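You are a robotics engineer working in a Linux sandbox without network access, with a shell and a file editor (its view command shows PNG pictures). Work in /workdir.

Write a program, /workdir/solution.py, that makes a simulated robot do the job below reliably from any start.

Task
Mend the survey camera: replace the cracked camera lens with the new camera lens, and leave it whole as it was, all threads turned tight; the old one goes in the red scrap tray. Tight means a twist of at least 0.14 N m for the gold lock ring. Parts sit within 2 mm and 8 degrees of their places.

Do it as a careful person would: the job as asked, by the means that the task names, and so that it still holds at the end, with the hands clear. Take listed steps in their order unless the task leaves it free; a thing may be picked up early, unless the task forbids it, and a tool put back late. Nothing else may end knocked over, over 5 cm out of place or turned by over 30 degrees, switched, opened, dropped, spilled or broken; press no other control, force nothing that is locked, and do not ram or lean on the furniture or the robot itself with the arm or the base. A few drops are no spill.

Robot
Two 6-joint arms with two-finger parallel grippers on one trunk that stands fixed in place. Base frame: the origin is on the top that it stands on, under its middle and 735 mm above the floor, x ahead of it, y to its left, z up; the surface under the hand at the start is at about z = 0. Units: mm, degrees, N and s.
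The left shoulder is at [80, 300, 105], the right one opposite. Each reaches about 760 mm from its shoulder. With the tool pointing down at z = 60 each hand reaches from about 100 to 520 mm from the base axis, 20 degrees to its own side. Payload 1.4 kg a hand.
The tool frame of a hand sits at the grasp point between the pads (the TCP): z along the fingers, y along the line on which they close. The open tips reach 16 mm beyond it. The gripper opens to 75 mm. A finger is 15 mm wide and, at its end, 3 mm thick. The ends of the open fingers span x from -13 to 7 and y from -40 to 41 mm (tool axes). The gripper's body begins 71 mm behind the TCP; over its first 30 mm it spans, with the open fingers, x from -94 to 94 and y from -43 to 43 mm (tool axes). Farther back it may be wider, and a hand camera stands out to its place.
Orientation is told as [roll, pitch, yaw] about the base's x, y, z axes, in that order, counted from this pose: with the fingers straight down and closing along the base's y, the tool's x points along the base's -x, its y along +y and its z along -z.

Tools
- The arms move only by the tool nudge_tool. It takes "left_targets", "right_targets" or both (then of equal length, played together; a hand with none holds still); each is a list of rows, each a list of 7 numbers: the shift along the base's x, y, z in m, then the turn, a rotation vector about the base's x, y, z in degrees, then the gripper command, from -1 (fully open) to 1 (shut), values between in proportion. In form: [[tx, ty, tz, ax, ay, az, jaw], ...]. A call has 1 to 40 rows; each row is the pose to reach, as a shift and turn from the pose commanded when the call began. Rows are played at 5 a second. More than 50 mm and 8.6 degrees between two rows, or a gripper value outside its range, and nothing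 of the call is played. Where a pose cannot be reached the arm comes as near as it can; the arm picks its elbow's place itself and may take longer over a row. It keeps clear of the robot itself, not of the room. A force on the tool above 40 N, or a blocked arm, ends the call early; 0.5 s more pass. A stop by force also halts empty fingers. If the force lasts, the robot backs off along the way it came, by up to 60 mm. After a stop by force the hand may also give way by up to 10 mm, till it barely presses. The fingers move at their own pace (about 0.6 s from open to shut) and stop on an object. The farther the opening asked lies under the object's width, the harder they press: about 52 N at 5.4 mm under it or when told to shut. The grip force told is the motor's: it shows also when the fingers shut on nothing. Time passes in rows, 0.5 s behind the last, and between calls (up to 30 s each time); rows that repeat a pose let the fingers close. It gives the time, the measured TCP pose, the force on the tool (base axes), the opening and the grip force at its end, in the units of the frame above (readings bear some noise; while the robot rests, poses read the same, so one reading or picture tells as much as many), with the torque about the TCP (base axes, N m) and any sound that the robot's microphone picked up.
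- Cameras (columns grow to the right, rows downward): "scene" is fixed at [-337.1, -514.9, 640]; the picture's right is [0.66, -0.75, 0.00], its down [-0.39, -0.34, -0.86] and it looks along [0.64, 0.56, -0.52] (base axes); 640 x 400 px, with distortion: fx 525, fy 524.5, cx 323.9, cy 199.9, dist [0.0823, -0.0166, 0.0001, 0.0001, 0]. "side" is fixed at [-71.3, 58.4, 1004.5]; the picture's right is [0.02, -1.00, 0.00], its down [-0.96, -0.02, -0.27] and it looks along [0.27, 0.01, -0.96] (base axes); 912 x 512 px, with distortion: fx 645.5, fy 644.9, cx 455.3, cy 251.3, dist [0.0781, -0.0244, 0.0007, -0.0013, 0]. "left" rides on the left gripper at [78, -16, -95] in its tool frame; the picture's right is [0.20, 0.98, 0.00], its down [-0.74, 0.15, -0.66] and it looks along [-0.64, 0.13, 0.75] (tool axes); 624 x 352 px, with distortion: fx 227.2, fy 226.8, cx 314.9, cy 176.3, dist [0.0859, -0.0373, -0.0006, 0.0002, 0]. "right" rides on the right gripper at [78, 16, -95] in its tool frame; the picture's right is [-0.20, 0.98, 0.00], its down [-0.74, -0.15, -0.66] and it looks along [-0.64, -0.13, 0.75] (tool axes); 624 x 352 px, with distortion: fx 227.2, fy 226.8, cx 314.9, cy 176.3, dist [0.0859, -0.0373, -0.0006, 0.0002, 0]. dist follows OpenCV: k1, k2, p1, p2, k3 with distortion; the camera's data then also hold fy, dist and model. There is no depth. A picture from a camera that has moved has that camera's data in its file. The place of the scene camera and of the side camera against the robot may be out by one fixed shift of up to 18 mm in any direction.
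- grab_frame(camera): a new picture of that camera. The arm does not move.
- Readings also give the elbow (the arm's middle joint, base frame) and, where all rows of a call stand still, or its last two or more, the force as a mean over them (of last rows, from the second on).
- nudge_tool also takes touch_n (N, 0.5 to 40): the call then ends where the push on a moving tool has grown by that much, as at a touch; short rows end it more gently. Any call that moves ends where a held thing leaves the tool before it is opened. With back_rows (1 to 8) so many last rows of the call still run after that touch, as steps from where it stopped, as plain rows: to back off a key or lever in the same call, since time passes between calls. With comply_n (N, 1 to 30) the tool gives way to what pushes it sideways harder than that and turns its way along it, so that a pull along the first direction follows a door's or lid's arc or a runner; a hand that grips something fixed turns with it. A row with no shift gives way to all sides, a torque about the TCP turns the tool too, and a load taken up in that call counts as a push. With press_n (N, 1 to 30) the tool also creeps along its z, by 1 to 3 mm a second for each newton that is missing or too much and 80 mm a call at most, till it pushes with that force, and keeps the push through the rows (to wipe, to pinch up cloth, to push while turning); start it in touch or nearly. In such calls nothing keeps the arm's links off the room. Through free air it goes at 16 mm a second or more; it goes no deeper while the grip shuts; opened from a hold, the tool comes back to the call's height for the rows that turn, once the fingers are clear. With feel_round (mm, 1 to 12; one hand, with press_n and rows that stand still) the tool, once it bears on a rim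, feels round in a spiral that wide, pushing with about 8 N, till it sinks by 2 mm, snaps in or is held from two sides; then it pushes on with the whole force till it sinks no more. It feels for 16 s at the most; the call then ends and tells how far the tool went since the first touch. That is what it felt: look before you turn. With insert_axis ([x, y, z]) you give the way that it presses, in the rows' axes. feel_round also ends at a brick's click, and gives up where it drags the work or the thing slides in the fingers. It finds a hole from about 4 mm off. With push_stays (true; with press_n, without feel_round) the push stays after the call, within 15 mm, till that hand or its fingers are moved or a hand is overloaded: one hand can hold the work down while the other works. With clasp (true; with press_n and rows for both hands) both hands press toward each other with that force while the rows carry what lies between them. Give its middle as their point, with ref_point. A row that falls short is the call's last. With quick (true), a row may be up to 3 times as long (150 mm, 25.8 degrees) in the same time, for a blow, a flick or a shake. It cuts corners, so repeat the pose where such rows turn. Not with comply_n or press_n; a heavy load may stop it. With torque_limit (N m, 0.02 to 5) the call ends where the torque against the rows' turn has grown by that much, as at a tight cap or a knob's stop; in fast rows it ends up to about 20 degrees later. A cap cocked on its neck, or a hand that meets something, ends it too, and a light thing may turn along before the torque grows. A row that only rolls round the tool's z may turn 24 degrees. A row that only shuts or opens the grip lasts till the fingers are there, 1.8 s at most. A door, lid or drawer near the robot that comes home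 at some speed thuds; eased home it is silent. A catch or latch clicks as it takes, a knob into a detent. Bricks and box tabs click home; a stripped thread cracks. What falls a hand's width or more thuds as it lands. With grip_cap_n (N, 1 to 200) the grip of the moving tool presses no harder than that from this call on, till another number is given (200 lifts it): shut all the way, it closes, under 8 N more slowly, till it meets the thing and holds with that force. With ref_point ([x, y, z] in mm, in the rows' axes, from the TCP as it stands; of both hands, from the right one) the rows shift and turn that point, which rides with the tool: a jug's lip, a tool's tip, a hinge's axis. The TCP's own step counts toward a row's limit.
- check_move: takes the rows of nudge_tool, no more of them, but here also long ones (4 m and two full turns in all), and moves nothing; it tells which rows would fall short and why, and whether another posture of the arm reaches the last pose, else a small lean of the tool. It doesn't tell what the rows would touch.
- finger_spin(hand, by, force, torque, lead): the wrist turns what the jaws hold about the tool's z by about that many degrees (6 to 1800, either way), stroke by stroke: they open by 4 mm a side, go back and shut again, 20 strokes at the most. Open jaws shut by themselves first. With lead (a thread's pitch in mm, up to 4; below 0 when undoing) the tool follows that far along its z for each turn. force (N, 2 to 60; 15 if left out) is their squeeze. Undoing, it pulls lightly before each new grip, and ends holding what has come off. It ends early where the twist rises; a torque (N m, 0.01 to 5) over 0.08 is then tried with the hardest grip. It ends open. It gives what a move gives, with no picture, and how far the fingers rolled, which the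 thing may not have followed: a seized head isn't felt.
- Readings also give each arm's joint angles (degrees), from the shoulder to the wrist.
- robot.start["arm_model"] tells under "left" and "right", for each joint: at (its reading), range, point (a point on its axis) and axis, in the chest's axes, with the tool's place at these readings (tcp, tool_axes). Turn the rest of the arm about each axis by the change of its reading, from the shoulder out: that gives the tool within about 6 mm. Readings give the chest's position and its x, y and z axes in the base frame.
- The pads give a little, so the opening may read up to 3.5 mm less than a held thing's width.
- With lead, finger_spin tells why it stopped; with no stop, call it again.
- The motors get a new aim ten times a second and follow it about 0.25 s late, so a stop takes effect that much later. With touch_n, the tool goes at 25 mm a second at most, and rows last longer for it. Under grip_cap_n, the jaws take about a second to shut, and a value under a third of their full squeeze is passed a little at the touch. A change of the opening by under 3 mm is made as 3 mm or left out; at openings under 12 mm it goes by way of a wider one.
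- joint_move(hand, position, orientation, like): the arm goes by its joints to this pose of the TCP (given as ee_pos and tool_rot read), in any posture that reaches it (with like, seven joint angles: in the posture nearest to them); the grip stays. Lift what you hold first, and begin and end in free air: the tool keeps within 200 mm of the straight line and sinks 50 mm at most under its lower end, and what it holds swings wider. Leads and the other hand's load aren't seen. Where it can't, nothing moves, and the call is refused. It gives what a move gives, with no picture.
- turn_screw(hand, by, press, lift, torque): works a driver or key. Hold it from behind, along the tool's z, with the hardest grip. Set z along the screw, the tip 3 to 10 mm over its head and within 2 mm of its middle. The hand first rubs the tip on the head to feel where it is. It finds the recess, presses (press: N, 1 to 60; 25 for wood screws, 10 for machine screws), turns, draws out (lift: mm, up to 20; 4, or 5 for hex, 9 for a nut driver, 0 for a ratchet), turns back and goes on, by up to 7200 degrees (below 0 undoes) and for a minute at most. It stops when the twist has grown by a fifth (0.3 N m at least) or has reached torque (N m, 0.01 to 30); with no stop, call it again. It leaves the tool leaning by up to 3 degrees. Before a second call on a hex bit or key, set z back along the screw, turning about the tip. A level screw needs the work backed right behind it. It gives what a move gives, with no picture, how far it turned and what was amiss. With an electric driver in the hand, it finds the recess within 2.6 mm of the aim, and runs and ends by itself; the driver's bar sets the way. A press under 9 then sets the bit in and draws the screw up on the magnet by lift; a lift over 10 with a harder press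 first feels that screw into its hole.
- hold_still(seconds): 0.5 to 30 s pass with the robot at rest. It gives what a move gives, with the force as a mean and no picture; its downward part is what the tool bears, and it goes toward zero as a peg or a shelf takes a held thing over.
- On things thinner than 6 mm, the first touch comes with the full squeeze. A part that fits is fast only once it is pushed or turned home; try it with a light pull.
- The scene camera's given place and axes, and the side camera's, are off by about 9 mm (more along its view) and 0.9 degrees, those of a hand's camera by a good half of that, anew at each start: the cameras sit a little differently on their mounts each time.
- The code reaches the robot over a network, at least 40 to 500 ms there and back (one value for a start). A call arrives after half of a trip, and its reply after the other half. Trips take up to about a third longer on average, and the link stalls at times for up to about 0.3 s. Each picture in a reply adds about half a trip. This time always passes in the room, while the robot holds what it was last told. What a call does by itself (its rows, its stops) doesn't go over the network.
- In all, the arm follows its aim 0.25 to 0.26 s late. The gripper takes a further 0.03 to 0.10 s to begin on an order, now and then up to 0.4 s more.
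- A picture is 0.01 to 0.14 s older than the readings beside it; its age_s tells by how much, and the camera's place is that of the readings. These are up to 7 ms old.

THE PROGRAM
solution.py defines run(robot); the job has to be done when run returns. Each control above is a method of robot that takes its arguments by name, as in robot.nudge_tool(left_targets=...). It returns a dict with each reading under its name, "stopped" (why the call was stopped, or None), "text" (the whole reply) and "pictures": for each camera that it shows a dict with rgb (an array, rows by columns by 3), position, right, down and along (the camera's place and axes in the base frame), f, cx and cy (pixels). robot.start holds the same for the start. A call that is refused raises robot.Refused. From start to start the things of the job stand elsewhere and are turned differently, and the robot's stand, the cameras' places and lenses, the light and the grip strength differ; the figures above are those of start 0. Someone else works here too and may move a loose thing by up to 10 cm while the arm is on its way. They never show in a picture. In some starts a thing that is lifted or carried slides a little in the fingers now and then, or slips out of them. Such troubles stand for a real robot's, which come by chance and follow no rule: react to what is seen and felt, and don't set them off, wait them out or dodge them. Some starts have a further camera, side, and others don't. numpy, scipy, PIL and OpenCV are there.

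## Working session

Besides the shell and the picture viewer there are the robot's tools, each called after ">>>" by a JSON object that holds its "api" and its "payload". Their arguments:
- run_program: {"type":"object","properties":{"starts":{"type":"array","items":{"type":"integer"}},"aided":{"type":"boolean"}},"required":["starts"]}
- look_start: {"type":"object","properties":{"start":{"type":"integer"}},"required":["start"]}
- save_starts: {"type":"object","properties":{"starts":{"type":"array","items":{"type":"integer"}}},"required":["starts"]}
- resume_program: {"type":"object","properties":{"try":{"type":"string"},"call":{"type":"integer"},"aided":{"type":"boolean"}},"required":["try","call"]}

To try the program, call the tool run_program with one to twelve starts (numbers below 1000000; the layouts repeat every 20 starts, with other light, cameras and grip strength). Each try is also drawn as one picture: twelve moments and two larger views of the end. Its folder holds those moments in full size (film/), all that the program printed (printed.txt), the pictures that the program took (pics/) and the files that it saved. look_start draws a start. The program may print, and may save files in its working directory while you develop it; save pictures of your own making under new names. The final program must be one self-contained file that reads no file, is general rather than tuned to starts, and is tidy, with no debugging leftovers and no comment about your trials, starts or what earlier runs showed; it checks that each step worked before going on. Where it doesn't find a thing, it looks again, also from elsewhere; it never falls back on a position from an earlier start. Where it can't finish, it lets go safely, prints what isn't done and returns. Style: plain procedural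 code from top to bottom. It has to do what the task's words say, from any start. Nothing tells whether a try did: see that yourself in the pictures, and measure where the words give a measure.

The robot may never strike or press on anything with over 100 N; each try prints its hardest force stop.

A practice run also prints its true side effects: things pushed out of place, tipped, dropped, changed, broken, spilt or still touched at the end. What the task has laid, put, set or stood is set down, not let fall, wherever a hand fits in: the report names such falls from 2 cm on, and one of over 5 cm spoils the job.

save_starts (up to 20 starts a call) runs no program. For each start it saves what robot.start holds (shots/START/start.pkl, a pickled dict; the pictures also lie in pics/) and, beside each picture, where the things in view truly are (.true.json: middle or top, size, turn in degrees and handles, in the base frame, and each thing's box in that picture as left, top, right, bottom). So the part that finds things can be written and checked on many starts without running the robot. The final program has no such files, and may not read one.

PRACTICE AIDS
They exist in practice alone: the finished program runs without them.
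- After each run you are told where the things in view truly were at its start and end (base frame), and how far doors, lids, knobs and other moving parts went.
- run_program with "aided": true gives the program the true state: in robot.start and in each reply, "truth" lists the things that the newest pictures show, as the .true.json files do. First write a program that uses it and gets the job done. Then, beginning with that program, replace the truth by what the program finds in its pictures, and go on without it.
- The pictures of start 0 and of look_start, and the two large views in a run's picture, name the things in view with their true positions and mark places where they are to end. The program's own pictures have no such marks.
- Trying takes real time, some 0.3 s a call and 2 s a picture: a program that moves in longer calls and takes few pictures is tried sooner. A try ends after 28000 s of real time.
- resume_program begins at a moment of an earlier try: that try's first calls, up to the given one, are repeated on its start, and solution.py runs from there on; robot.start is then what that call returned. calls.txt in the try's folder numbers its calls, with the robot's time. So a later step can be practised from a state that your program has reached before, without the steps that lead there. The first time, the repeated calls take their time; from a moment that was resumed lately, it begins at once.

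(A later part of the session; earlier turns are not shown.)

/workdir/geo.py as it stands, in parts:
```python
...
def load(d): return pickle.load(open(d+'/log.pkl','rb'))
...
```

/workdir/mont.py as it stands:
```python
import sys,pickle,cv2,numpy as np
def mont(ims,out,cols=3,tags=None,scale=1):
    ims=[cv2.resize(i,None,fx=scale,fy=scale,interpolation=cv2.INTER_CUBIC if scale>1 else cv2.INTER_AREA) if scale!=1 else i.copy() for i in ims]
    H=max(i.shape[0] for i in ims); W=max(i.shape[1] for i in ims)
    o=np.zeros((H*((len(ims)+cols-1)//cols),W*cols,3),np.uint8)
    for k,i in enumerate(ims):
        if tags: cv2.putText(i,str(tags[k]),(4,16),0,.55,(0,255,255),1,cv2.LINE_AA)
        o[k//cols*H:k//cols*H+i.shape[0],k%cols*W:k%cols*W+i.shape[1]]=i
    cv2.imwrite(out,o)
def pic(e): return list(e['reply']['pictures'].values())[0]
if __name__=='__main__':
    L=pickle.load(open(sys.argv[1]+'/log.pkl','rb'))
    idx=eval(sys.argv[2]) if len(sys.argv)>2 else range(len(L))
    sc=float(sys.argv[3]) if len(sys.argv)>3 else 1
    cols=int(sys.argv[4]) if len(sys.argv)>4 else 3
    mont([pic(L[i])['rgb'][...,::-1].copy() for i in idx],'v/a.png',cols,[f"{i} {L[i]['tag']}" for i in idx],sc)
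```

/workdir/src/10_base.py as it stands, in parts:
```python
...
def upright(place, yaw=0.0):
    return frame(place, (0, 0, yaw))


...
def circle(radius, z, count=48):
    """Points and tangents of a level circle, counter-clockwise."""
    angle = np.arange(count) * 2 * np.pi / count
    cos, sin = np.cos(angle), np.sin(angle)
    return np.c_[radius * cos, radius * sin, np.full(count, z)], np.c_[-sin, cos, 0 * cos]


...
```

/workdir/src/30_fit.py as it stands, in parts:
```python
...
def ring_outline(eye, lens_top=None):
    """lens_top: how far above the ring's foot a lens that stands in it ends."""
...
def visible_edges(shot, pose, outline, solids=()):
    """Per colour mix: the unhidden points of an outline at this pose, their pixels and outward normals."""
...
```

>>> {"api": "run_program", "payload": {"starts": [0], "aided": true}}

```text
start 0: the program ran to its end; ended at 117 s after 93 calls; force stops 0; side effects: none; picture: runs/005_start0/film.png
truly, at the start (base frame, mm): new camera lens middle [150.0, 25.0, 20.0], turned 8.0 degrees; gold lock ring middle [230.0, 100.0, 79.0], turned -90.0 degrees; cracked camera lens middle [230.0, 100.0, 83.0], turned -90.0 degrees; optic scrap top [200.0, -135.0, 4.0], turned -94.0 degrees; black cell carrier middle [470.0, -420.0, 49.0], turned -100.0 degrees; leaflet middle [512.0, 142.0, 133.0], turned -90.0 degrees; red motor arm middle [570.0, -220.0, 25.0], turned 170.0 degrees; red scrap tray middle [200.0, -135.0, 15.0], turned -94.0 degrees
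truly, at the end (base frame, mm): new camera lens middle [150.0, 25.0, 20.0], turned 8.0 degrees; gold lock ring middle [230.0, 100.0, 81.0], turned -178.0 degrees; cracked camera lens middle [230.0, 100.0, 83.0], turned -90.0 degrees; optic scrap top [200.0, -135.0, 4.0], turned -94.0 degrees; black cell carrier middle [470.0, -420.0, 49.0], turned -100.0 degrees; red motor arm middle [570.0, -220.0, 25.0], turned 170.0 degrees; red scrap tray middle [200.0, -135.0, 15.0], turned -94.0 degrees; leaflet middle [512.0, 142.0, 133.0], turned -90.0 degrees
.6 30.1 stop None 
   ring [231.68 102.06  72.35] rot [-0.1 -0.8  0. ] 0.98 gold [230.0, 100.0, 81.0] yaw 24.0 tilt 0 (np.float32(0.9319346), np.int64(2730), np.float64(0.1654868288067544), np.float64(0.04155794882050493))
   ring [231.67 102.12  72.49] rot [-0.34 -1.07  0.  ] 0.95 gold [230.0, 100.0, 81.0] yaw 25.0 tilt 0 (np.float32(0.93417585), np.int64(2741), np.float64(0.17703899846752463), np.float64(0.0460363668918454))
#73 back t 90.9 true [231.09 100.34  89.53] rot [  0.04  -0.32 -90.39] F [1.7, -2.4, 0.8] T [0.01, 0.0, -0.02] gap 61.6 0.1 stop None 
#74 shut t 92.7 true [232.29 101.44  89.23] rot [  0.34  -0.32 -90.39] F [0.2, 0.8, 0.4] T [0.03, 0.01, 0.02] gap 49.1 30.5 stop None 
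#75 turn t 95.9 true [231.99 100.94  90.83] rot [  1.19  -4.21 -11.34] F [3.2, 0.3, 4.9] T [-0.34, 0.06, -0.09] gap 49.1 30.3 stop None 
#76 seen t 95.9 true [230.61 102.02  88.73] rot [  1.32  -3.65 -11.62] F [3.2, 0.3, 4.9] T [-0.34, 0.06, -0.09] gap 49.1 30.3 stop None 
   ring [231.71 102.06  72.54] rot [-0.07 -0.81  0.  ] 0.97 gold [230.0, 100.0, 81.0] yaw 105.0 tilt 0 (np.float32(0.9351811), np.int64(2667), np.float64(0.17653130818474652), np.float64(0.041867292378048065))
   ring [231.6  102.23  72.78] rot [-0.29 -1.13  0.  ] 0.92 gold [230.0, 100.0, 81.0] yaw 105.0 tilt 0 (np.float32(0.9108679), np.int64(2622), np.float64(0.1907791523174934), np.float64(0.04793480056084082))
#83 back t 103.8 true [230.29 102.39  88.83] rot [ -0.06  -0.48 -90.31] F [-0.2, 0.4, -1.5] T [-0.02, 0.05, 0.01] gap 62.1 0.1 stop None 
#84 shut t 105.5 true [231.99 100.09  90.03] rot [  0.33  -0.77 -90.42] F [2.0, -3.2, 2.2] T [0.09, 0.21, 0.01] gap 48.9 30.4 stop None 
#85 turn t 108.7 true [233.19 101.09  91.33] rot [  0.84  -4.08 -11.56] F [3.1, -0.9, 6.8] T [-0.2, 0.09, -0.08] gap 48.9 28.9 stop None 
#86 seen t 108.7 true [231.92 101.81  89.02] rot [  0.84  -3.75 -11.73] F [3.1, -0.9, 6.8] T [-0.2, 0.09, -0.08] gap 48.9 28.9 stop None 
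   ring [231.73 102.05  72.62] rot [-0.2  -0.87  0.  ] 0.97 gold [230.0, 100.0, 81.0] yaw -178.0 tilt 0 (np.float32(0.939915), np.int64(2689), np.float64(0.17764376651990063), np.float64(0.0440627178883119))
   ring [231.52 101.93  73.18] rot [-0.28 -0.9   0.  ] 0.94 gold [230.0, 100.0, 81.0] yaw -178.0 tilt 0 (np.float32(0.9142022), np.int64(2655), np.float64(0.17163128854521023), np.float64(0.04206468233563984))
#93 back t 116.7 true [230.99 101.46  89.89] rot [  0.17  -0.18 -90.3 ] F [2.2, -3.7, 0.5] T [0.04, -0.02, -0.04] gap 61.9 0.1 stop None
```

```bash
cd /workdir; cut -c1-200 runs/005_start0/printed.txt | sed 's/(np.float.*//' | grep -v "^right\|^chest" | head -75; cat > ov.py <<'EOF'
import sys,pickle,glob
src=''.join(open(f).read() for f in sorted(glob.glob('/workdir/src/[0-9]*.py')))
exec(src)
from mont import mont
np.set_printoptions(suppress=True,precision=2,linewidth=220)
def pstr(P): return '%s rot %s'%(P[:3,3],Rotation.from_matrix(P[:3,:3]).as_euler('xyz',degrees=True))
def rdir(n): return glob.glob('/workdir/runs/%03d_*'%n)[0] if isinstance(n,int) else n
def shots(n):
    S=pickle.load(open(rdir(n)+'/shots.pkl','rb'))
    for s in S:
        s['u8']=s['rgb']; s['rgb']=s['rgb'].astype(np.float32); s['hidden']=np.unpackbits(s['hidden'])[:s['rgb'].shape[0]*s['rgb'].shape[1]].reshape(s['rgb'].shape[:2])
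    return S
def draw(s,items=(),crop=(190,30,430,230),k=3,gamma=.8):
    x0,y0,x1,y1=crop
    im=cv2.resize((255*(s['rgb'][y0:y1,x0:x1,::-1]/255)**gamma).astype(np.uint8),None,fx=k,fy=k,interpolation=cv2.INTER_CUBIC)
    for it in items:
        for mix,P,px,N in visible_edges(s,*it):
            for u in px: cv2.circle(im,tuple(np.round((u-[x0,y0]+.5)*k-.5).astype(int)),1,(0,0,255) if mix[0]!='-' else (0,255,0),-1)
    return im
EOF
python3 -c "
from ov import *
S=shots(5)
mont([draw(S[i],[(upright((231.5,101.8,z)),lambda e:ring_outline(e,102-z))]) for i,z in ((1,72.45),(3,72.45),(4,72.45),(-3,74),(-2,74),(-1,74))],'v/a.png',3)"
```

```text
True [  81.79  -13.29 -102.87] rot [-41.11   0.28  78.29]
[-4.69  2.22]
#5  t 5.9 true [231.65 108.62 143.78] rot [  1.17   0.81 -49.89] F [-2.7, 2.2, -1.2] T [0.02, 0.0, 0.04] gap 74.9 0.1 stop None 
vise [230.75 102.26   0.  ] rot [0.   0.   0.12] 0.9615384615384616
   ring [231.65 101.68  71.56] rot [-0.86 -2.53  0.02] 0.85 gold [230.0, 100.0, 79.0] yaw -90.0 tilt 0 
#15  t 15.3 true [231.43 102.29  88.22] rot [ -0.02  -0.18 -89.87] F [-0.6, 0.1, -1.8] T [-0.07, 0.02, -0.05] gap 74.9 0.1 stop None 
   ring [231.15 100.6   71.04] rot [-2.34 -0.61  0.01] 0.76 gold [230.0, 100.0, 79.0] yaw -90.0 tilt 0 
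#16 shut t 17.5 true [230.73 101.69  88.92] rot [  0.08  -0.09 -89.77] F [-2.0, 3.1, 0.4] T [-0.04, -0.02, -0.06] gap 49.1 30.6 stop None 
#17 turn t 18.6 true [232.13 102.29  88.92] rot [  0.35  -0.04 -82.17] F [-1.5, 3.5, 0.1] T [-0.05, 0.3, -0.25] gap 49.1 30.5 stop None 
clock: 18.6
left_ee_pos: [224.9, 93.9, 87.1]
left_tool_rot: [-1.0, -2.7, -82.4]
left_ft_force: [-1.5, 3.5, 0.1]
left_ft_torque: [-0.05, 0.3, -0.25]
left_finger_gap: 49.1
left_finger_force: 30.5
left_joint angles: [54.5, 5.4, 0.0, 107.2, 65.5, 87.9, -27.9]
left_elbow: [86.1, 264.1, 368.0]
left joints allow a turn about the tool's z of: [90.0, -150.0]
#19 turn t 22.4 true [231.73 102.39  90.92] rot [ 0.54 -2.58 -9.76] F [3.6, -2.2, 5.9] T [0.09, 0.05, -0.05] gap 49.1 30.4 stop None 
#20 seen t 22.4 true [230.69 102.23  88.78] rot [ 0.66 -2.55 -9.9 ] F [3.6, -2.2, 5.9] T [0.09, 0.05, -0.05] gap 49.1 30.4 stop None 
   ring [231.8  102.34  71.28] rot [ 0.19 -1.39 -0.  ] 0.99 gold [230.0, 100.0, 79.0] yaw -11.0 tilt 0 
   ring [231.59 102.23  71.48] rot [ 0.08 -1.   -0.  ] 0.96 gold [230.0, 100.0, 79.0] yaw -10.0 tilt 0 
#26 back t 29.3 true [230.6 101.8  87.7] rot [  0.06  -0.28 -90.46] F [1.2, -1.5, 0.2] T [0.04, -0.04, 0.05] gap 62.1 0.1 stop None 
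#27 shut t 31.1 true [231.8 101.7  87.2] rot [  0.36  -0.38 -90.46] F [0.1, 0.8, 0.2] T [0.06, 0.12, 0.01] gap 48.6 30.6 stop None 
#28 turn t 34.2 true [231.1 100.7  88.9] rot [  1.02  -3.61 -11.98] F [2.9, -0.8, 0.5] T [-0.58, 0.06, -0.07] gap 48.6 30.5 stop None 
#29 seen t 34.2 true [229.97 102.2   86.73] rot [  1.2   -3.09 -12.09] F [2.9, -0.8, 0.5] T [-0.58, 0.06, -0.07] gap 48.6 30.5 stop None 
   ring [231.64 102.12  71.64] rot [ 0.19 -0.85 -0.  ] 0.97 gold [230.0, 100.0, 80.0] yaw 68.0 tilt 0 
   ring [231.65 102.24  71.67] rot [-0.18 -1.    0.  ] 0.97 gold [230.0, 100.0, 80.0] yaw 69.0 tilt 0 
#36 back t 42.1 true [230.71 102.35  87.49] rot [ -0.06  -0.27 -90.36] F [2.2, -1.5, -0.5] T [-0.01, 0.06, 0.0] gap 61.6 0.1 stop None 
#37 shut t 43.9 true [231.91 101.65  87.69] rot [  0.34  -0.27 -90.36] F [-1.8, 2.0, -0.2] T [-0.05, -0.03, -0.07] gap 49.1 29.9 stop None 
#38 turn t 47.1 true [231.51 101.15  89.29] rot [  1.61  -3.59 -11.19] F [3.6, -3.1, 2.0] T [-0.08, 0.08, -0.06] gap 49.1 30.8 stop None 
#39 seen t 47.1 true [230.14 102.07  87.36] rot [  1.62  -3.2  -11.36] F [3.6, -3.1, 2.0] T [-0.08, 0.08, -0.06] gap 49.1 30.8 stop None 
   ring [231.71 102.1   71.73] rot [ 0.14 -1.01 -0.  ] 0.97 gold [230.0, 100.0, 80.0] yaw 149.0 tilt 0 
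   ring [231.69 102.09  71.91] rot [-0.21 -0.91  0.  ] 0.96 gold [230.0, 100.0, 80.0] yaw 149.0 tilt 0 
#45 back t 54.1 true [231.04 102.53  88.29] rot [ -0.18  -0.02 -90.34] F [1.8, -1.6, 0.4] T [-0.01, 0.01, 0.05] gap 62.1 0.0 stop None 
#46 shut t 55.8 true [232.34 102.33  88.49] rot [  0.32  -0.32 -90.45] F [0.3, -0.9, 0.5] T [0.09, 0.19, 0.06] gap 48.9 30.7 stop None 
#47 turn t 59.0 true [230.94 101.03  89.99] rot [  1.09  -4.04 -11.9 ] F [3.2, 0.7, 5.3] T [-0.46, 0.11, -0.06] gap 48.9 30.4 stop None 
#48 seen t 59.0 true [229.92 102.2   88.41] rot [  1.11  -3.6  -12.02] F [3.2, 0.7, 5.3] T [-0.46, 0.11, -0.06] gap 48.9 30.4 stop None 
   ring [231.63 102.06  72.12] rot [-0.02 -0.93  0.  ] 1.0 gold [230.0, 100.0, 80.0] yaw -134.0 tilt 0 
   ring [231.69 102.11  72.16] rot [-0.31 -1.02  0.  ] 0.98 gold [230.0, 100.0, 80.0] yaw -133.0 tilt 0 
#54 back t 66.0 true [231.08 102.27  88.62] rot [  0.15  -0.12 -90.44] F [1.0, -1.4, -0.3] T [0.03, -0.01, -0.03] gap 61.9 0.2 stop None 
#55 shut t 67.7 true [231.78 101.67  88.22] rot [  0.44  -0.22 -90.54] F [-0.1, 0.9, 1.5] T [0.03, -0.08, 0.01] gap 49.1 30.0 stop None 
#56 turn t 70.9 true [231.58 100.97  90.02] rot [  1.09  -4.08 -11.69] F [3.3, -0.2, 2.6] T [-0.47, 0.1, -0.08] gap 49.1 30.7 stop None 
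#57 seen t 70.9 true [230.18 102.11  87.88] rot [  1.11  -3.51 -11.75] F [3.3, -0.2, 2.6] T [-0.47, 0.1, -0.08] gap 49.1 30.7 stop None 
   ring [231.72 102.08  72.24] rot [ 0.  -1.1 -0. ] 1.0 gold [230.0, 100.0, 80.0] yaw -54.0 tilt 0 
   ring [231.63 102.1   72.3 ] rot [-0.02 -1.06  0.  ] 0.97 gold [230.0, 100.0, 80.0] yaw -54.0 tilt 0 
#63 back t 78.0 true [230.51 102.07  88.24] rot [ -0.11  -0.32 -90.34] F [1.5, -2.0, 0.5] T [0.02, 0.01, -0.02] gap 62.1 0.0 stop None 
#64 shut t 79.8 true [232.11 101.67  87.54] rot [  0.28  -0.51 -90.45] F [-1.2, 1.4, -0.1] T [0.01, -0.08, 0.03] gap 48.9 29.9 stop None 
#65 turn t 83.0 true [231.11 100.77  90.04] rot [  0.89  -4.02 -11.6 ] F [4.0, -0.2, 2.0] T [-0.49, 0.2, -0.03] gap 48.6 30.1 stop None 
#66 seen t 83.0 true [229.73 102.28  87.74] rot [  0.98  -3.5  -11.76] F [4.0, -0.2, 2.0] T [-0.49, 0.2, -0.03] gap 48.6 30.1 stop None 
   ring [231.68 102.06  72.35] rot [-0.1 -0.8  0. ] 0.98 gold [230.0, 100.0, 81.0] yaw 24.0 tilt 0 
   ring [231.67 102.12  72.49] rot [-0.34 -1.07  0.  ] 0.95 gold [230.0, 100.0, 81.0] yaw 25.0 tilt 0 
#73 back t 90.9 true [231.09 100.34  89.53] rot [  0.04  -0.32 -90.39] F [1.7, -2.4, 0.8] T [0.01, 0.0, -0.02] gap 61.6 0.1 stop None 
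#74 shut t 92.7 true [232.29 101.44  89.23] rot [  0.34  -0.32 -90.39] F [0.2, 0.8, 0.4] T [0.03, 0.01, 0.02] gap 49.1 30.5 stop None 
#75 turn t 95.9 true [231.99 100.94  90.83] rot [  1.19  -4.21 -11.34] F [3.2, 0.3, 4.9] T [-0.34, 0.06, -0.09] gap 49.1 30.3 stop None 
#76 seen t 95.9 true [230.61 102.02  88.73] rot [  1.32  -3.65 -11.62] F [3.2, 0.3, 4.9] T [-0.34, 0.06, -0.09] gap 49.1 30.3 stop None 
   ring [231.71 102.06  72.54] rot [-0.07 -0.81  0.  ] 0.97 gold [230.0, 100.0, 81.0] yaw 105.0 tilt 0 
   ring [231.6  102.23  72.78] rot [-0.29 -1.13  0.  ] 0.92 gold [230.0, 100.0, 81.0] yaw 105.0 tilt 0 
#83 back t 103.8 true [230.29 102.39  88.83] rot [ -0.06  -0.48 -90.31] F [-0.2, 0.4, -1.5] T [-0.02, 0.05, 0.01] gap 62.1 0.1 stop None 
#84 shut t 105.5 true [231.99 100.09  90.03] rot [  0.33  -0.77 -90.42] F [2.0, -3.2, 2.2] T [0.09, 0.21, 0.01] gap 48.9 30.4 stop None 
#85 turn t 108.7 true [233.19 101.09  91.33] rot [  0.84  -4.08 -11.56] F [3.1, -0.9, 6.8] T [-0.2, 0.09, -0.08] gap 48.9 28.9 stop None 
#86 seen t 108.7 true [231.92 101.81  89.02] rot [  0.84  -3.75 -11.73] F [3.1, -0.9, 6.8] T [-0.2, 0.09, -0.08] gap 48.9 28.9 stop None 
   ring [231.73 102.05  72.62] rot [-0.2  -0.87  0.  ] 0.97 gold [230.0, 100.0, 81.0] yaw -178.0 tilt 0 
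   ring [231.52 101.93  73.18] rot [-0.28 -0.9   0.  ] 0.94 gold [230.0, 100.0, 81.0] yaw -178.0 tilt 0 
#93 back t 116.7 true [230.99 101.46  89.89] rot [  0.17  -0.18 -90.3 ] F [2.2, -3.7, 0.5] T [0.04, -0.02, -0.04] gap 61.9 0.1 stop None 
```

View /workdir/v/a.png

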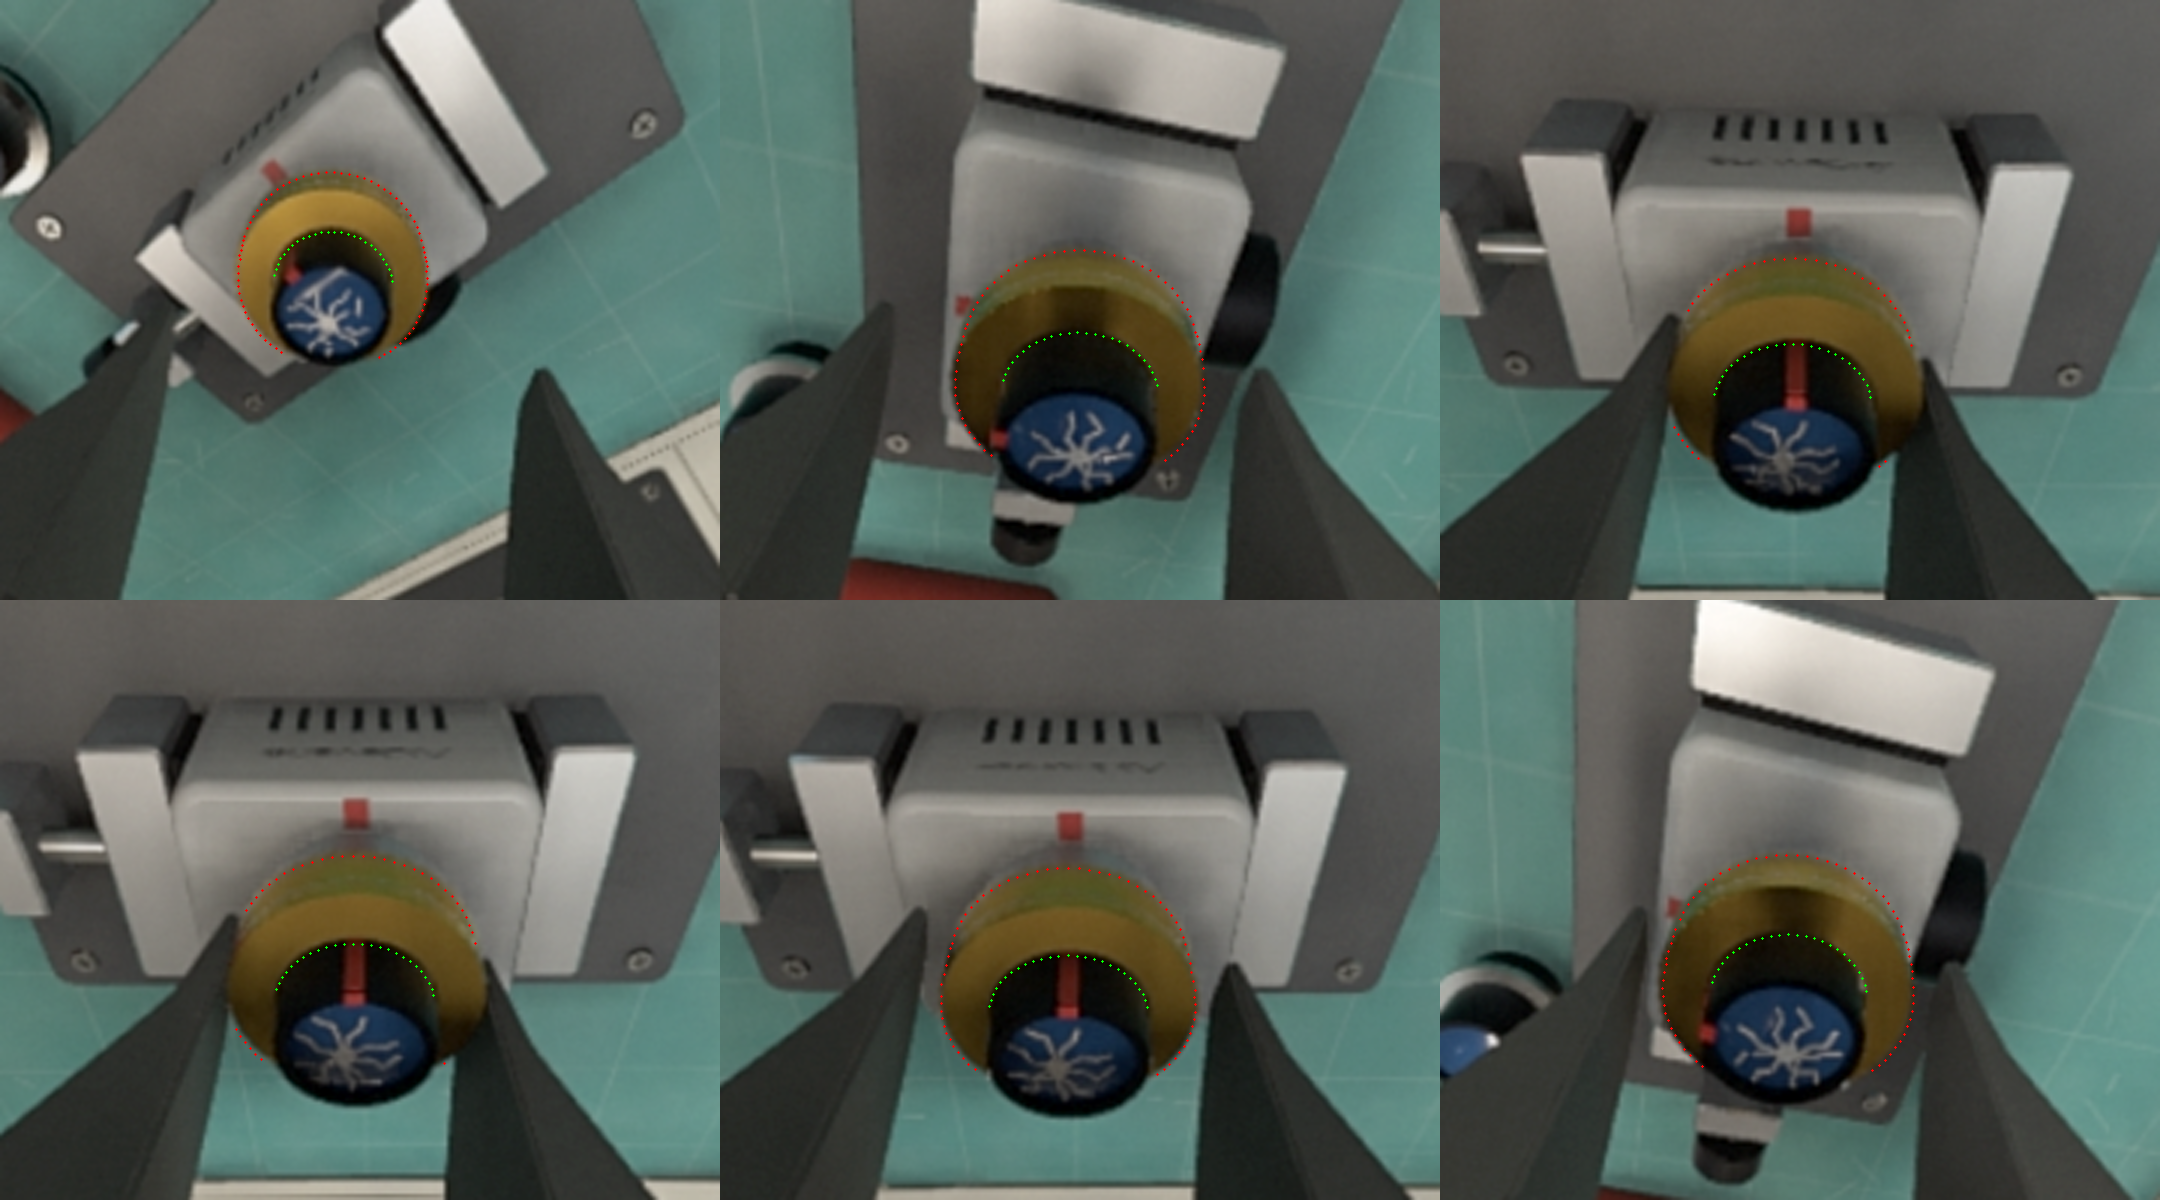

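```bash
cd /workdir && ls && ls src runs && cat mk.sh && wc -l src/* && cat src/10_base.py src/20_cam.py
```

```text
edg.py
exlib.py
fingba.py
fixba.py
geo.py
grid.py
kin.py
mk.sh
mont.py
ms003.pkl
ov.py
pics
runs
shots
solution.py
src
start0
t1.py
t2.py
t3.py
v
runs:
003_start0
004_start10
005_start0

src:
10_base.py
20_cam.py
30_fit.py
40_move.py
dev.py
exp.py
#!/bin/bash
cd /workdir; cat src/[0-9]*.py src/dev.py src/${1:-exp}.py > solution.py; python3 -c "import ast;ast.parse(open('solution.py').read())"
  105 src/10_base.py
  157 src/20_cam.py
  144 src/30_fit.py
   87 src/40_move.py
   45 src/dev.py
   23 src/exp.py
  561 total
import cv2
import numpy as np
from numpy.linalg import inv, norm
from scipy.optimize import least_squares, minimize
from scipy.spatial.transform import Rotation

HANDS = ("left", "right")
DOWN = np.diag([-1.0, 1.0, -1.0, 1.0])
FULL_GAP = 75.0
GRID = 50.0

LENS_TOP, LENS_RADIUS, GLASS_Z, GLASS_RADIUS = 38.65, 14.5, 37.5, 12.03
FLANGE_Z, FLANGE_RADIUS = 18.6, 19.6
RING_TOP, RING_RADIUS, BORE_RADIUS = 14.0, 24.6, 15.4
LENS_SEAT, RING_SEAT = 63.3, 72.45

state = {}


class Failed(Exception):
    """A step did not work and could not be put right."""


# ---------------------------------------------------------------- geometry

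def frame(place=(0, 0, 0), turn=(0, 0, 0)):
    """4 x 4 pose from a place (mm) and a rotation vector (degrees)."""
    pose = np.eye(4)
    pose[:3, :3] = cv2.Rodrigues(np.radians(np.array(turn, float)))[0]
    pose[:3, 3] = place
    return pose


def turn_of(pose):
    return Rotation.from_matrix(pose[:3, :3]).as_rotvec(degrees=True)


def yaw_of(pose):
    return np.degrees(np.arctan2(-pose[0, 1], pose[1, 1]))


def tilt_of(pose):
    return np.degrees(np.arccos(np.clip(pose[2, 2], -1, 1)))


def wrap(angle):
    return (angle + 180) % 360 - 180


def upright(place, yaw=0.0):
    return frame(place, (0, 0, yaw))


def shifted(pose, shift):
    return frame(shift) @ pose


def raised(pose, height):
    return shifted(pose, (0, 0, height))


def turned(pose, turn, about):
    """The pose, turned in the room's axes about a point."""
    return frame(about, turn) @ frame(-np.asarray(about)) @ pose


def apply(pose, points):
    return np.asarray(points, float) @ pose[:3, :3].T + pose[:3, 3]


def lattice(*axes):
    return np.stack(np.meshgrid(*axes, indexing="ij"), -1).reshape(-1, len(axes)).astype(float)


def span(half, step):
    return np.arange(-half, half + 1e-6, step)


def circle(radius, z, count=48):
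    """Points and tangents of a level circle, counter-clockwise."""
    angle = np.arange(count) * 2 * np.pi / count
    cos, sin = np.cos(angle), np.sin(angle)
    return np.c_[radius * cos, radius * sin, np.full(count, z)], np.c_[-sin, cos, 0 * cos]


def line(start, end, count, inset=0.1):
    """Points and tangents of a straight edge, without its very ends."""
    start, end = np.array(start, float), np.array(end, float)
    along = np.linspace(inset, 1 - inset, count)[:, None]
    return start + along * (end - start), np.tile((end - start) / norm(end - start), (count, 1))


def joined(edges):
    return np.vstack([e[0] for e in edges]), np.vstack([e[1] for e in edges])


def rectangle(half_x, half_y, z, step, inset=0.1, y=0.0):
    corners = [np.array([sx * half_x, y + sy * half_y, z]) for sx, sy in ((1, -1), (1, 1), (-1, 1), (-1, -1))]
    sides = zip(corners, corners[1:] + corners[:1])
    return joined([line(a, b, max(2, int(norm(b - a) / step)), inset) for a, b in sides])


def drum(radius, low, high):
    return np.vstack([circle(radius, low, 24)[0], circle(radius, high, 24)[0]])


# ---------------------------------------------------------------- pictures

MIXES = {"light": (0.34, 0.33, 0.33), "grey": (1, -0.6, -0.4), "gold": (0.7, 0.3, -1),
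         "blue": (-0.5, -0.5, 1), "red": (1, -0.8, -0.2)}


def given_pose(picture):
    pose = frame(picture["position"])
    axes = np.c_[picture["right"], picture["down"], picture["along"]]
    pose[:3, :3] = Rotation.from_matrix(axes).as_matrix()
    return pose


def make_shot(picture, pose):
    """A picture together with its camera's pose and a mask of what the hand hides."""
    rgb = np.asarray(picture["rgb"], np.float32)
    return {"rgb": rgb, "pose": pose, "hidden": np.zeros(rgb.shape[:2], np.uint8),
            "focal": np.array([picture["f"], picture.get("fy", picture["f"])]),
            "centre": np.array([picture["cx"], picture["cy"]]),
            "dist": np.array(picture.get("dist", np.zeros(5)), float)}


def channel(shot, name):
    """One mix of the colours; a leading minus gives its negative."""
    if name not in shot:
        mix = np.float32(MIXES[name.lstrip("-")]) * (-1 if name[0] == "-" else 1)
        shot[name] = cv2.GaussianBlur(shot["rgb"] @ mix, (0, 0), 0.6)
    return shot[name]


def project(shot, points):
    seen = (points - shot["pose"][:3, 3]) @ shot["pose"][:3, :3]
    depth = np.maximum(seen[..., 2], 1.0)
    x, y = seen[..., 0] / depth, seen[..., 1] / depth
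    k1, k2, p1, p2, k3 = shot["dist"]
    r2 = np.minimum(x * x + y * y, 2.6)
    gain = 1 + r2 * (k1 + r2 * (k2 + r2 * k3))
    bent = np.stack([x * gain + 2 * p1 * x * y + p2 * (r2 + 2 * x * x),
                     y * gain + 2 * p2 * x * y + p1 * (r2 + 2 * y * y)], -1)
    return np.clip(bent * shot["focal"] + shot["centre"], -9999, 9999)


def rays(shot, pixels):
    """Viewing directions of pixels, in the camera's axes."""
    flat = ((pixels - shot["centre"]) / shot["focal"]).reshape(-1, 1, 2)
    flat = cv2.undistortPointsIter(flat, np.eye(3), shot["dist"], None, None, (cv2.TERM_CRITERIA_COUNT, 20, 0))
    return np.c_[flat.reshape(-1, 2), np.ones(len(flat))]


def on_level(pose, directions, z=0.0):
    """Where rays from a camera at this pose meet a level plane."""
    ways = directions @ pose[:3, :3].T
    return pose[:2, 3] + ways[:, :2] * ((z - pose[2, 3]) / np.minimum(ways[:, 2], -1e-3))[:, None]


def sample(image, pixels, outside=0.0):
    """The image's values at pixels, given as an array of any shape."""
    flat = pixels.reshape(-1, 2).astype(np.float32)
    table = np.resize(flat, (len(flat) // 1024 + 1, 1024, 2))
    values = cv2.remap(image, table, None, cv2.INTER_LINEAR, borderMode=cv2.BORDER_CONSTANT, borderValue=outside)
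    return values.reshape(-1)[:len(flat)].reshape(pixels.shape[:-1])


def covered(shot, solids, grow=2):
    """Mask of what the hand and these convex solids (point sets) hide."""
    mask = shot["hidden"].copy()
    for solid in solids:
        hull = cv2.convexHull(np.round(project(shot, solid)).astype(np.int32))
        cv2.fillConvexPoly(mask, hull, 1)
        cv2.polylines(mask, [hull], True, 1, 2 * grow)
    return mask


# ---------------------------------------------------------------- the mat's grid

def mat_pixels(shot):
    red, green, blue = cv2.split(cv2.GaussianBlur(shot["rgb"], (0, 0), 1.0))
    return (green - red > 0.17 * green) & (blue - red > 0.08 * green) & (blue < 1.35 * green) & (green > 45)


def grid_marks(shot):
    """Pixels on thin bright lines of the mat, with their normals and strengths."""
    smooth = cv2.GaussianBlur(np.log(shot["rgb"] @ np.float32([0.5, 0.35, 0.15]) + 10), (0, 0), 1.1)
    gx, gy, xx, yy, xy = (cv2.Sobel(smooth, -1, a, b) / scale
                          for a, b, scale in ((1, 0, 8), (0, 1, 8), (2, 0, 4), (0, 2, 4), (1, 1, 4)))
    root = np.sqrt((xx - yy) ** 2 / 4 + xy ** 2)
    across, along = (xx + yy) / 2 - root, (xx + yy) / 2 + root
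    angle = 0.5 * np.arctan2(2 * xy, xx - yy) + np.pi / 2
    crest = -(gx * np.cos(angle) + gy * np.sin(angle)) / np.minimum(across, -1e-9)
    strength = -across - np.abs(along)
    mat = (mat_pixels(shot) & (shot["hidden"] == 0)).astype(np.uint8)
    mat = cv2.erode(mat, np.ones((7, 7), np.uint8), borderValue=0)
    rows, cols = np.nonzero((mat > 0) & (np.abs(crest) < 0.6) & (strength > 0))
    best = np.argsort(-strength[rows, cols])[:int(np.clip(mat.sum() // 22, 1, 5000))]
    rows, cols = rows[best], cols[best]
    normals = np.c_[np.cos(angle[rows, cols]), np.sin(angle[rows, cols])]
    return np.c_[cols, rows] + normals * crest[rows, cols, None], normals, strength[rows, cols]


def pose_from_grid(shot):
    """The camera's true pose, read off the mat's grid near the expected one; None if the grid does not tell."""
    guess = shot["pose"]
    pixels, normals, strength = grid_marks(shot)
    if len(pixels) < 300:
        return None
    marks, aside = rays(shot, pixels), rays(shot, pixels + normals)
    spots = on_level(guess, marks)
    way = on_level(guess, rays(shot, pixels + normals[:, ::-1] * [-1, 1])) - spots
    angle = np.arctan2(way[:, 1], way[:, 0])
    keep = (np.abs(np.sin(2 * angle)) < 0.6) & (norm(spots - guess[:2, 3], axis=1) < 2.2 * guess[2, 3] + 40)
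    axis = (np.abs(np.cos(angle)) > 0.707).astype(int)[keep]
    if min(np.sum(axis == 0), np.sum(axis == 1)) < 80:
        return None
    marks, aside, index = marks[keep], aside[keep], np.arange(len(axis))
    weight = np.minimum(strength[keep], np.percentile(strength[keep], 85)) ** 1.5
    weight /= weight.sum()

    def varied(pose, shift, turn):
        return shifted(turned(pose, turn, pose[:3, 3]), shift)

    def phases(x):
        waves = weight * np.exp(2j * np.pi / GRID * on_level(varied(guess, (0, 0, x[3]), x[:3]), marks)[index, axis])
        return np.array([waves[axis == 0].sum(), waves[axis == 1].sum()])

    def disorder(x):
        return -np.abs(phases(x)).sum() + (x[3] / 150) ** 2

    best = None
    for first in [(0, 0, 0, 0)] + [(a, b, c, 0) for a in (-3, 3) for b in (-3, 3) for c in (-3, 3)]:
        simplex = first + np.vstack([np.zeros(4), np.diag([1.2, 1.2, 1.2, 5])])
        found = minimize(disorder, first, method="Nelder-Mead",
                         options={"initial_simplex": simplex, "xatol": 0.05, "fatol": 1e-3})
        if best is None or found.fun < best.fun:
            best = found
        if best.fun < -0.8:
            break
    phase = np.angle(phases(best.x)) * GRID / (2 * np.pi)
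    origin = state.get("grid origin", phase)
    pose = varied(guess, (*((origin - phase + GRID / 2) % GRID - GRID / 2), best.x[3]), best.x[:3])
    for scale in (1.5, 0.7, 0.4):
        spots = on_level(pose, marks)[index, axis]
        lines = np.round((spots - origin[axis]) / GRID) * GRID + origin[axis]
        pixel = np.abs(on_level(pose, aside)[index, axis] - spots) + 1e-6
        near = np.abs(spots - lines) < 4 * scale * pixel
        if min(np.sum(near & (axis == 0)), np.sum(near & (axis == 1))) < 50:
            return None
        found = least_squares(lambda x: ((on_level(varied(pose, x[:3], x[3:]), marks)[index, axis] - lines) / pixel)[near],
                              np.zeros(6), loss="cauchy", f_scale=scale)
        pose = varied(pose, found.x[:3], found.x[3:])
    spread = np.sqrt(np.diag(inv(found.jac.T @ found.jac + 1e-9 * np.eye(6))))
    shot["grid"] = (weight[near].sum(), near.sum(), spread[:3].max(), spread[3:].max())
    if weight[near].sum() < 0.5 or spread[:3].max() > 1.0 or norm(turn_of(pose @ inv(guess))) > 12:
        return None
    state["grid origin"] = origin
    return pose
```

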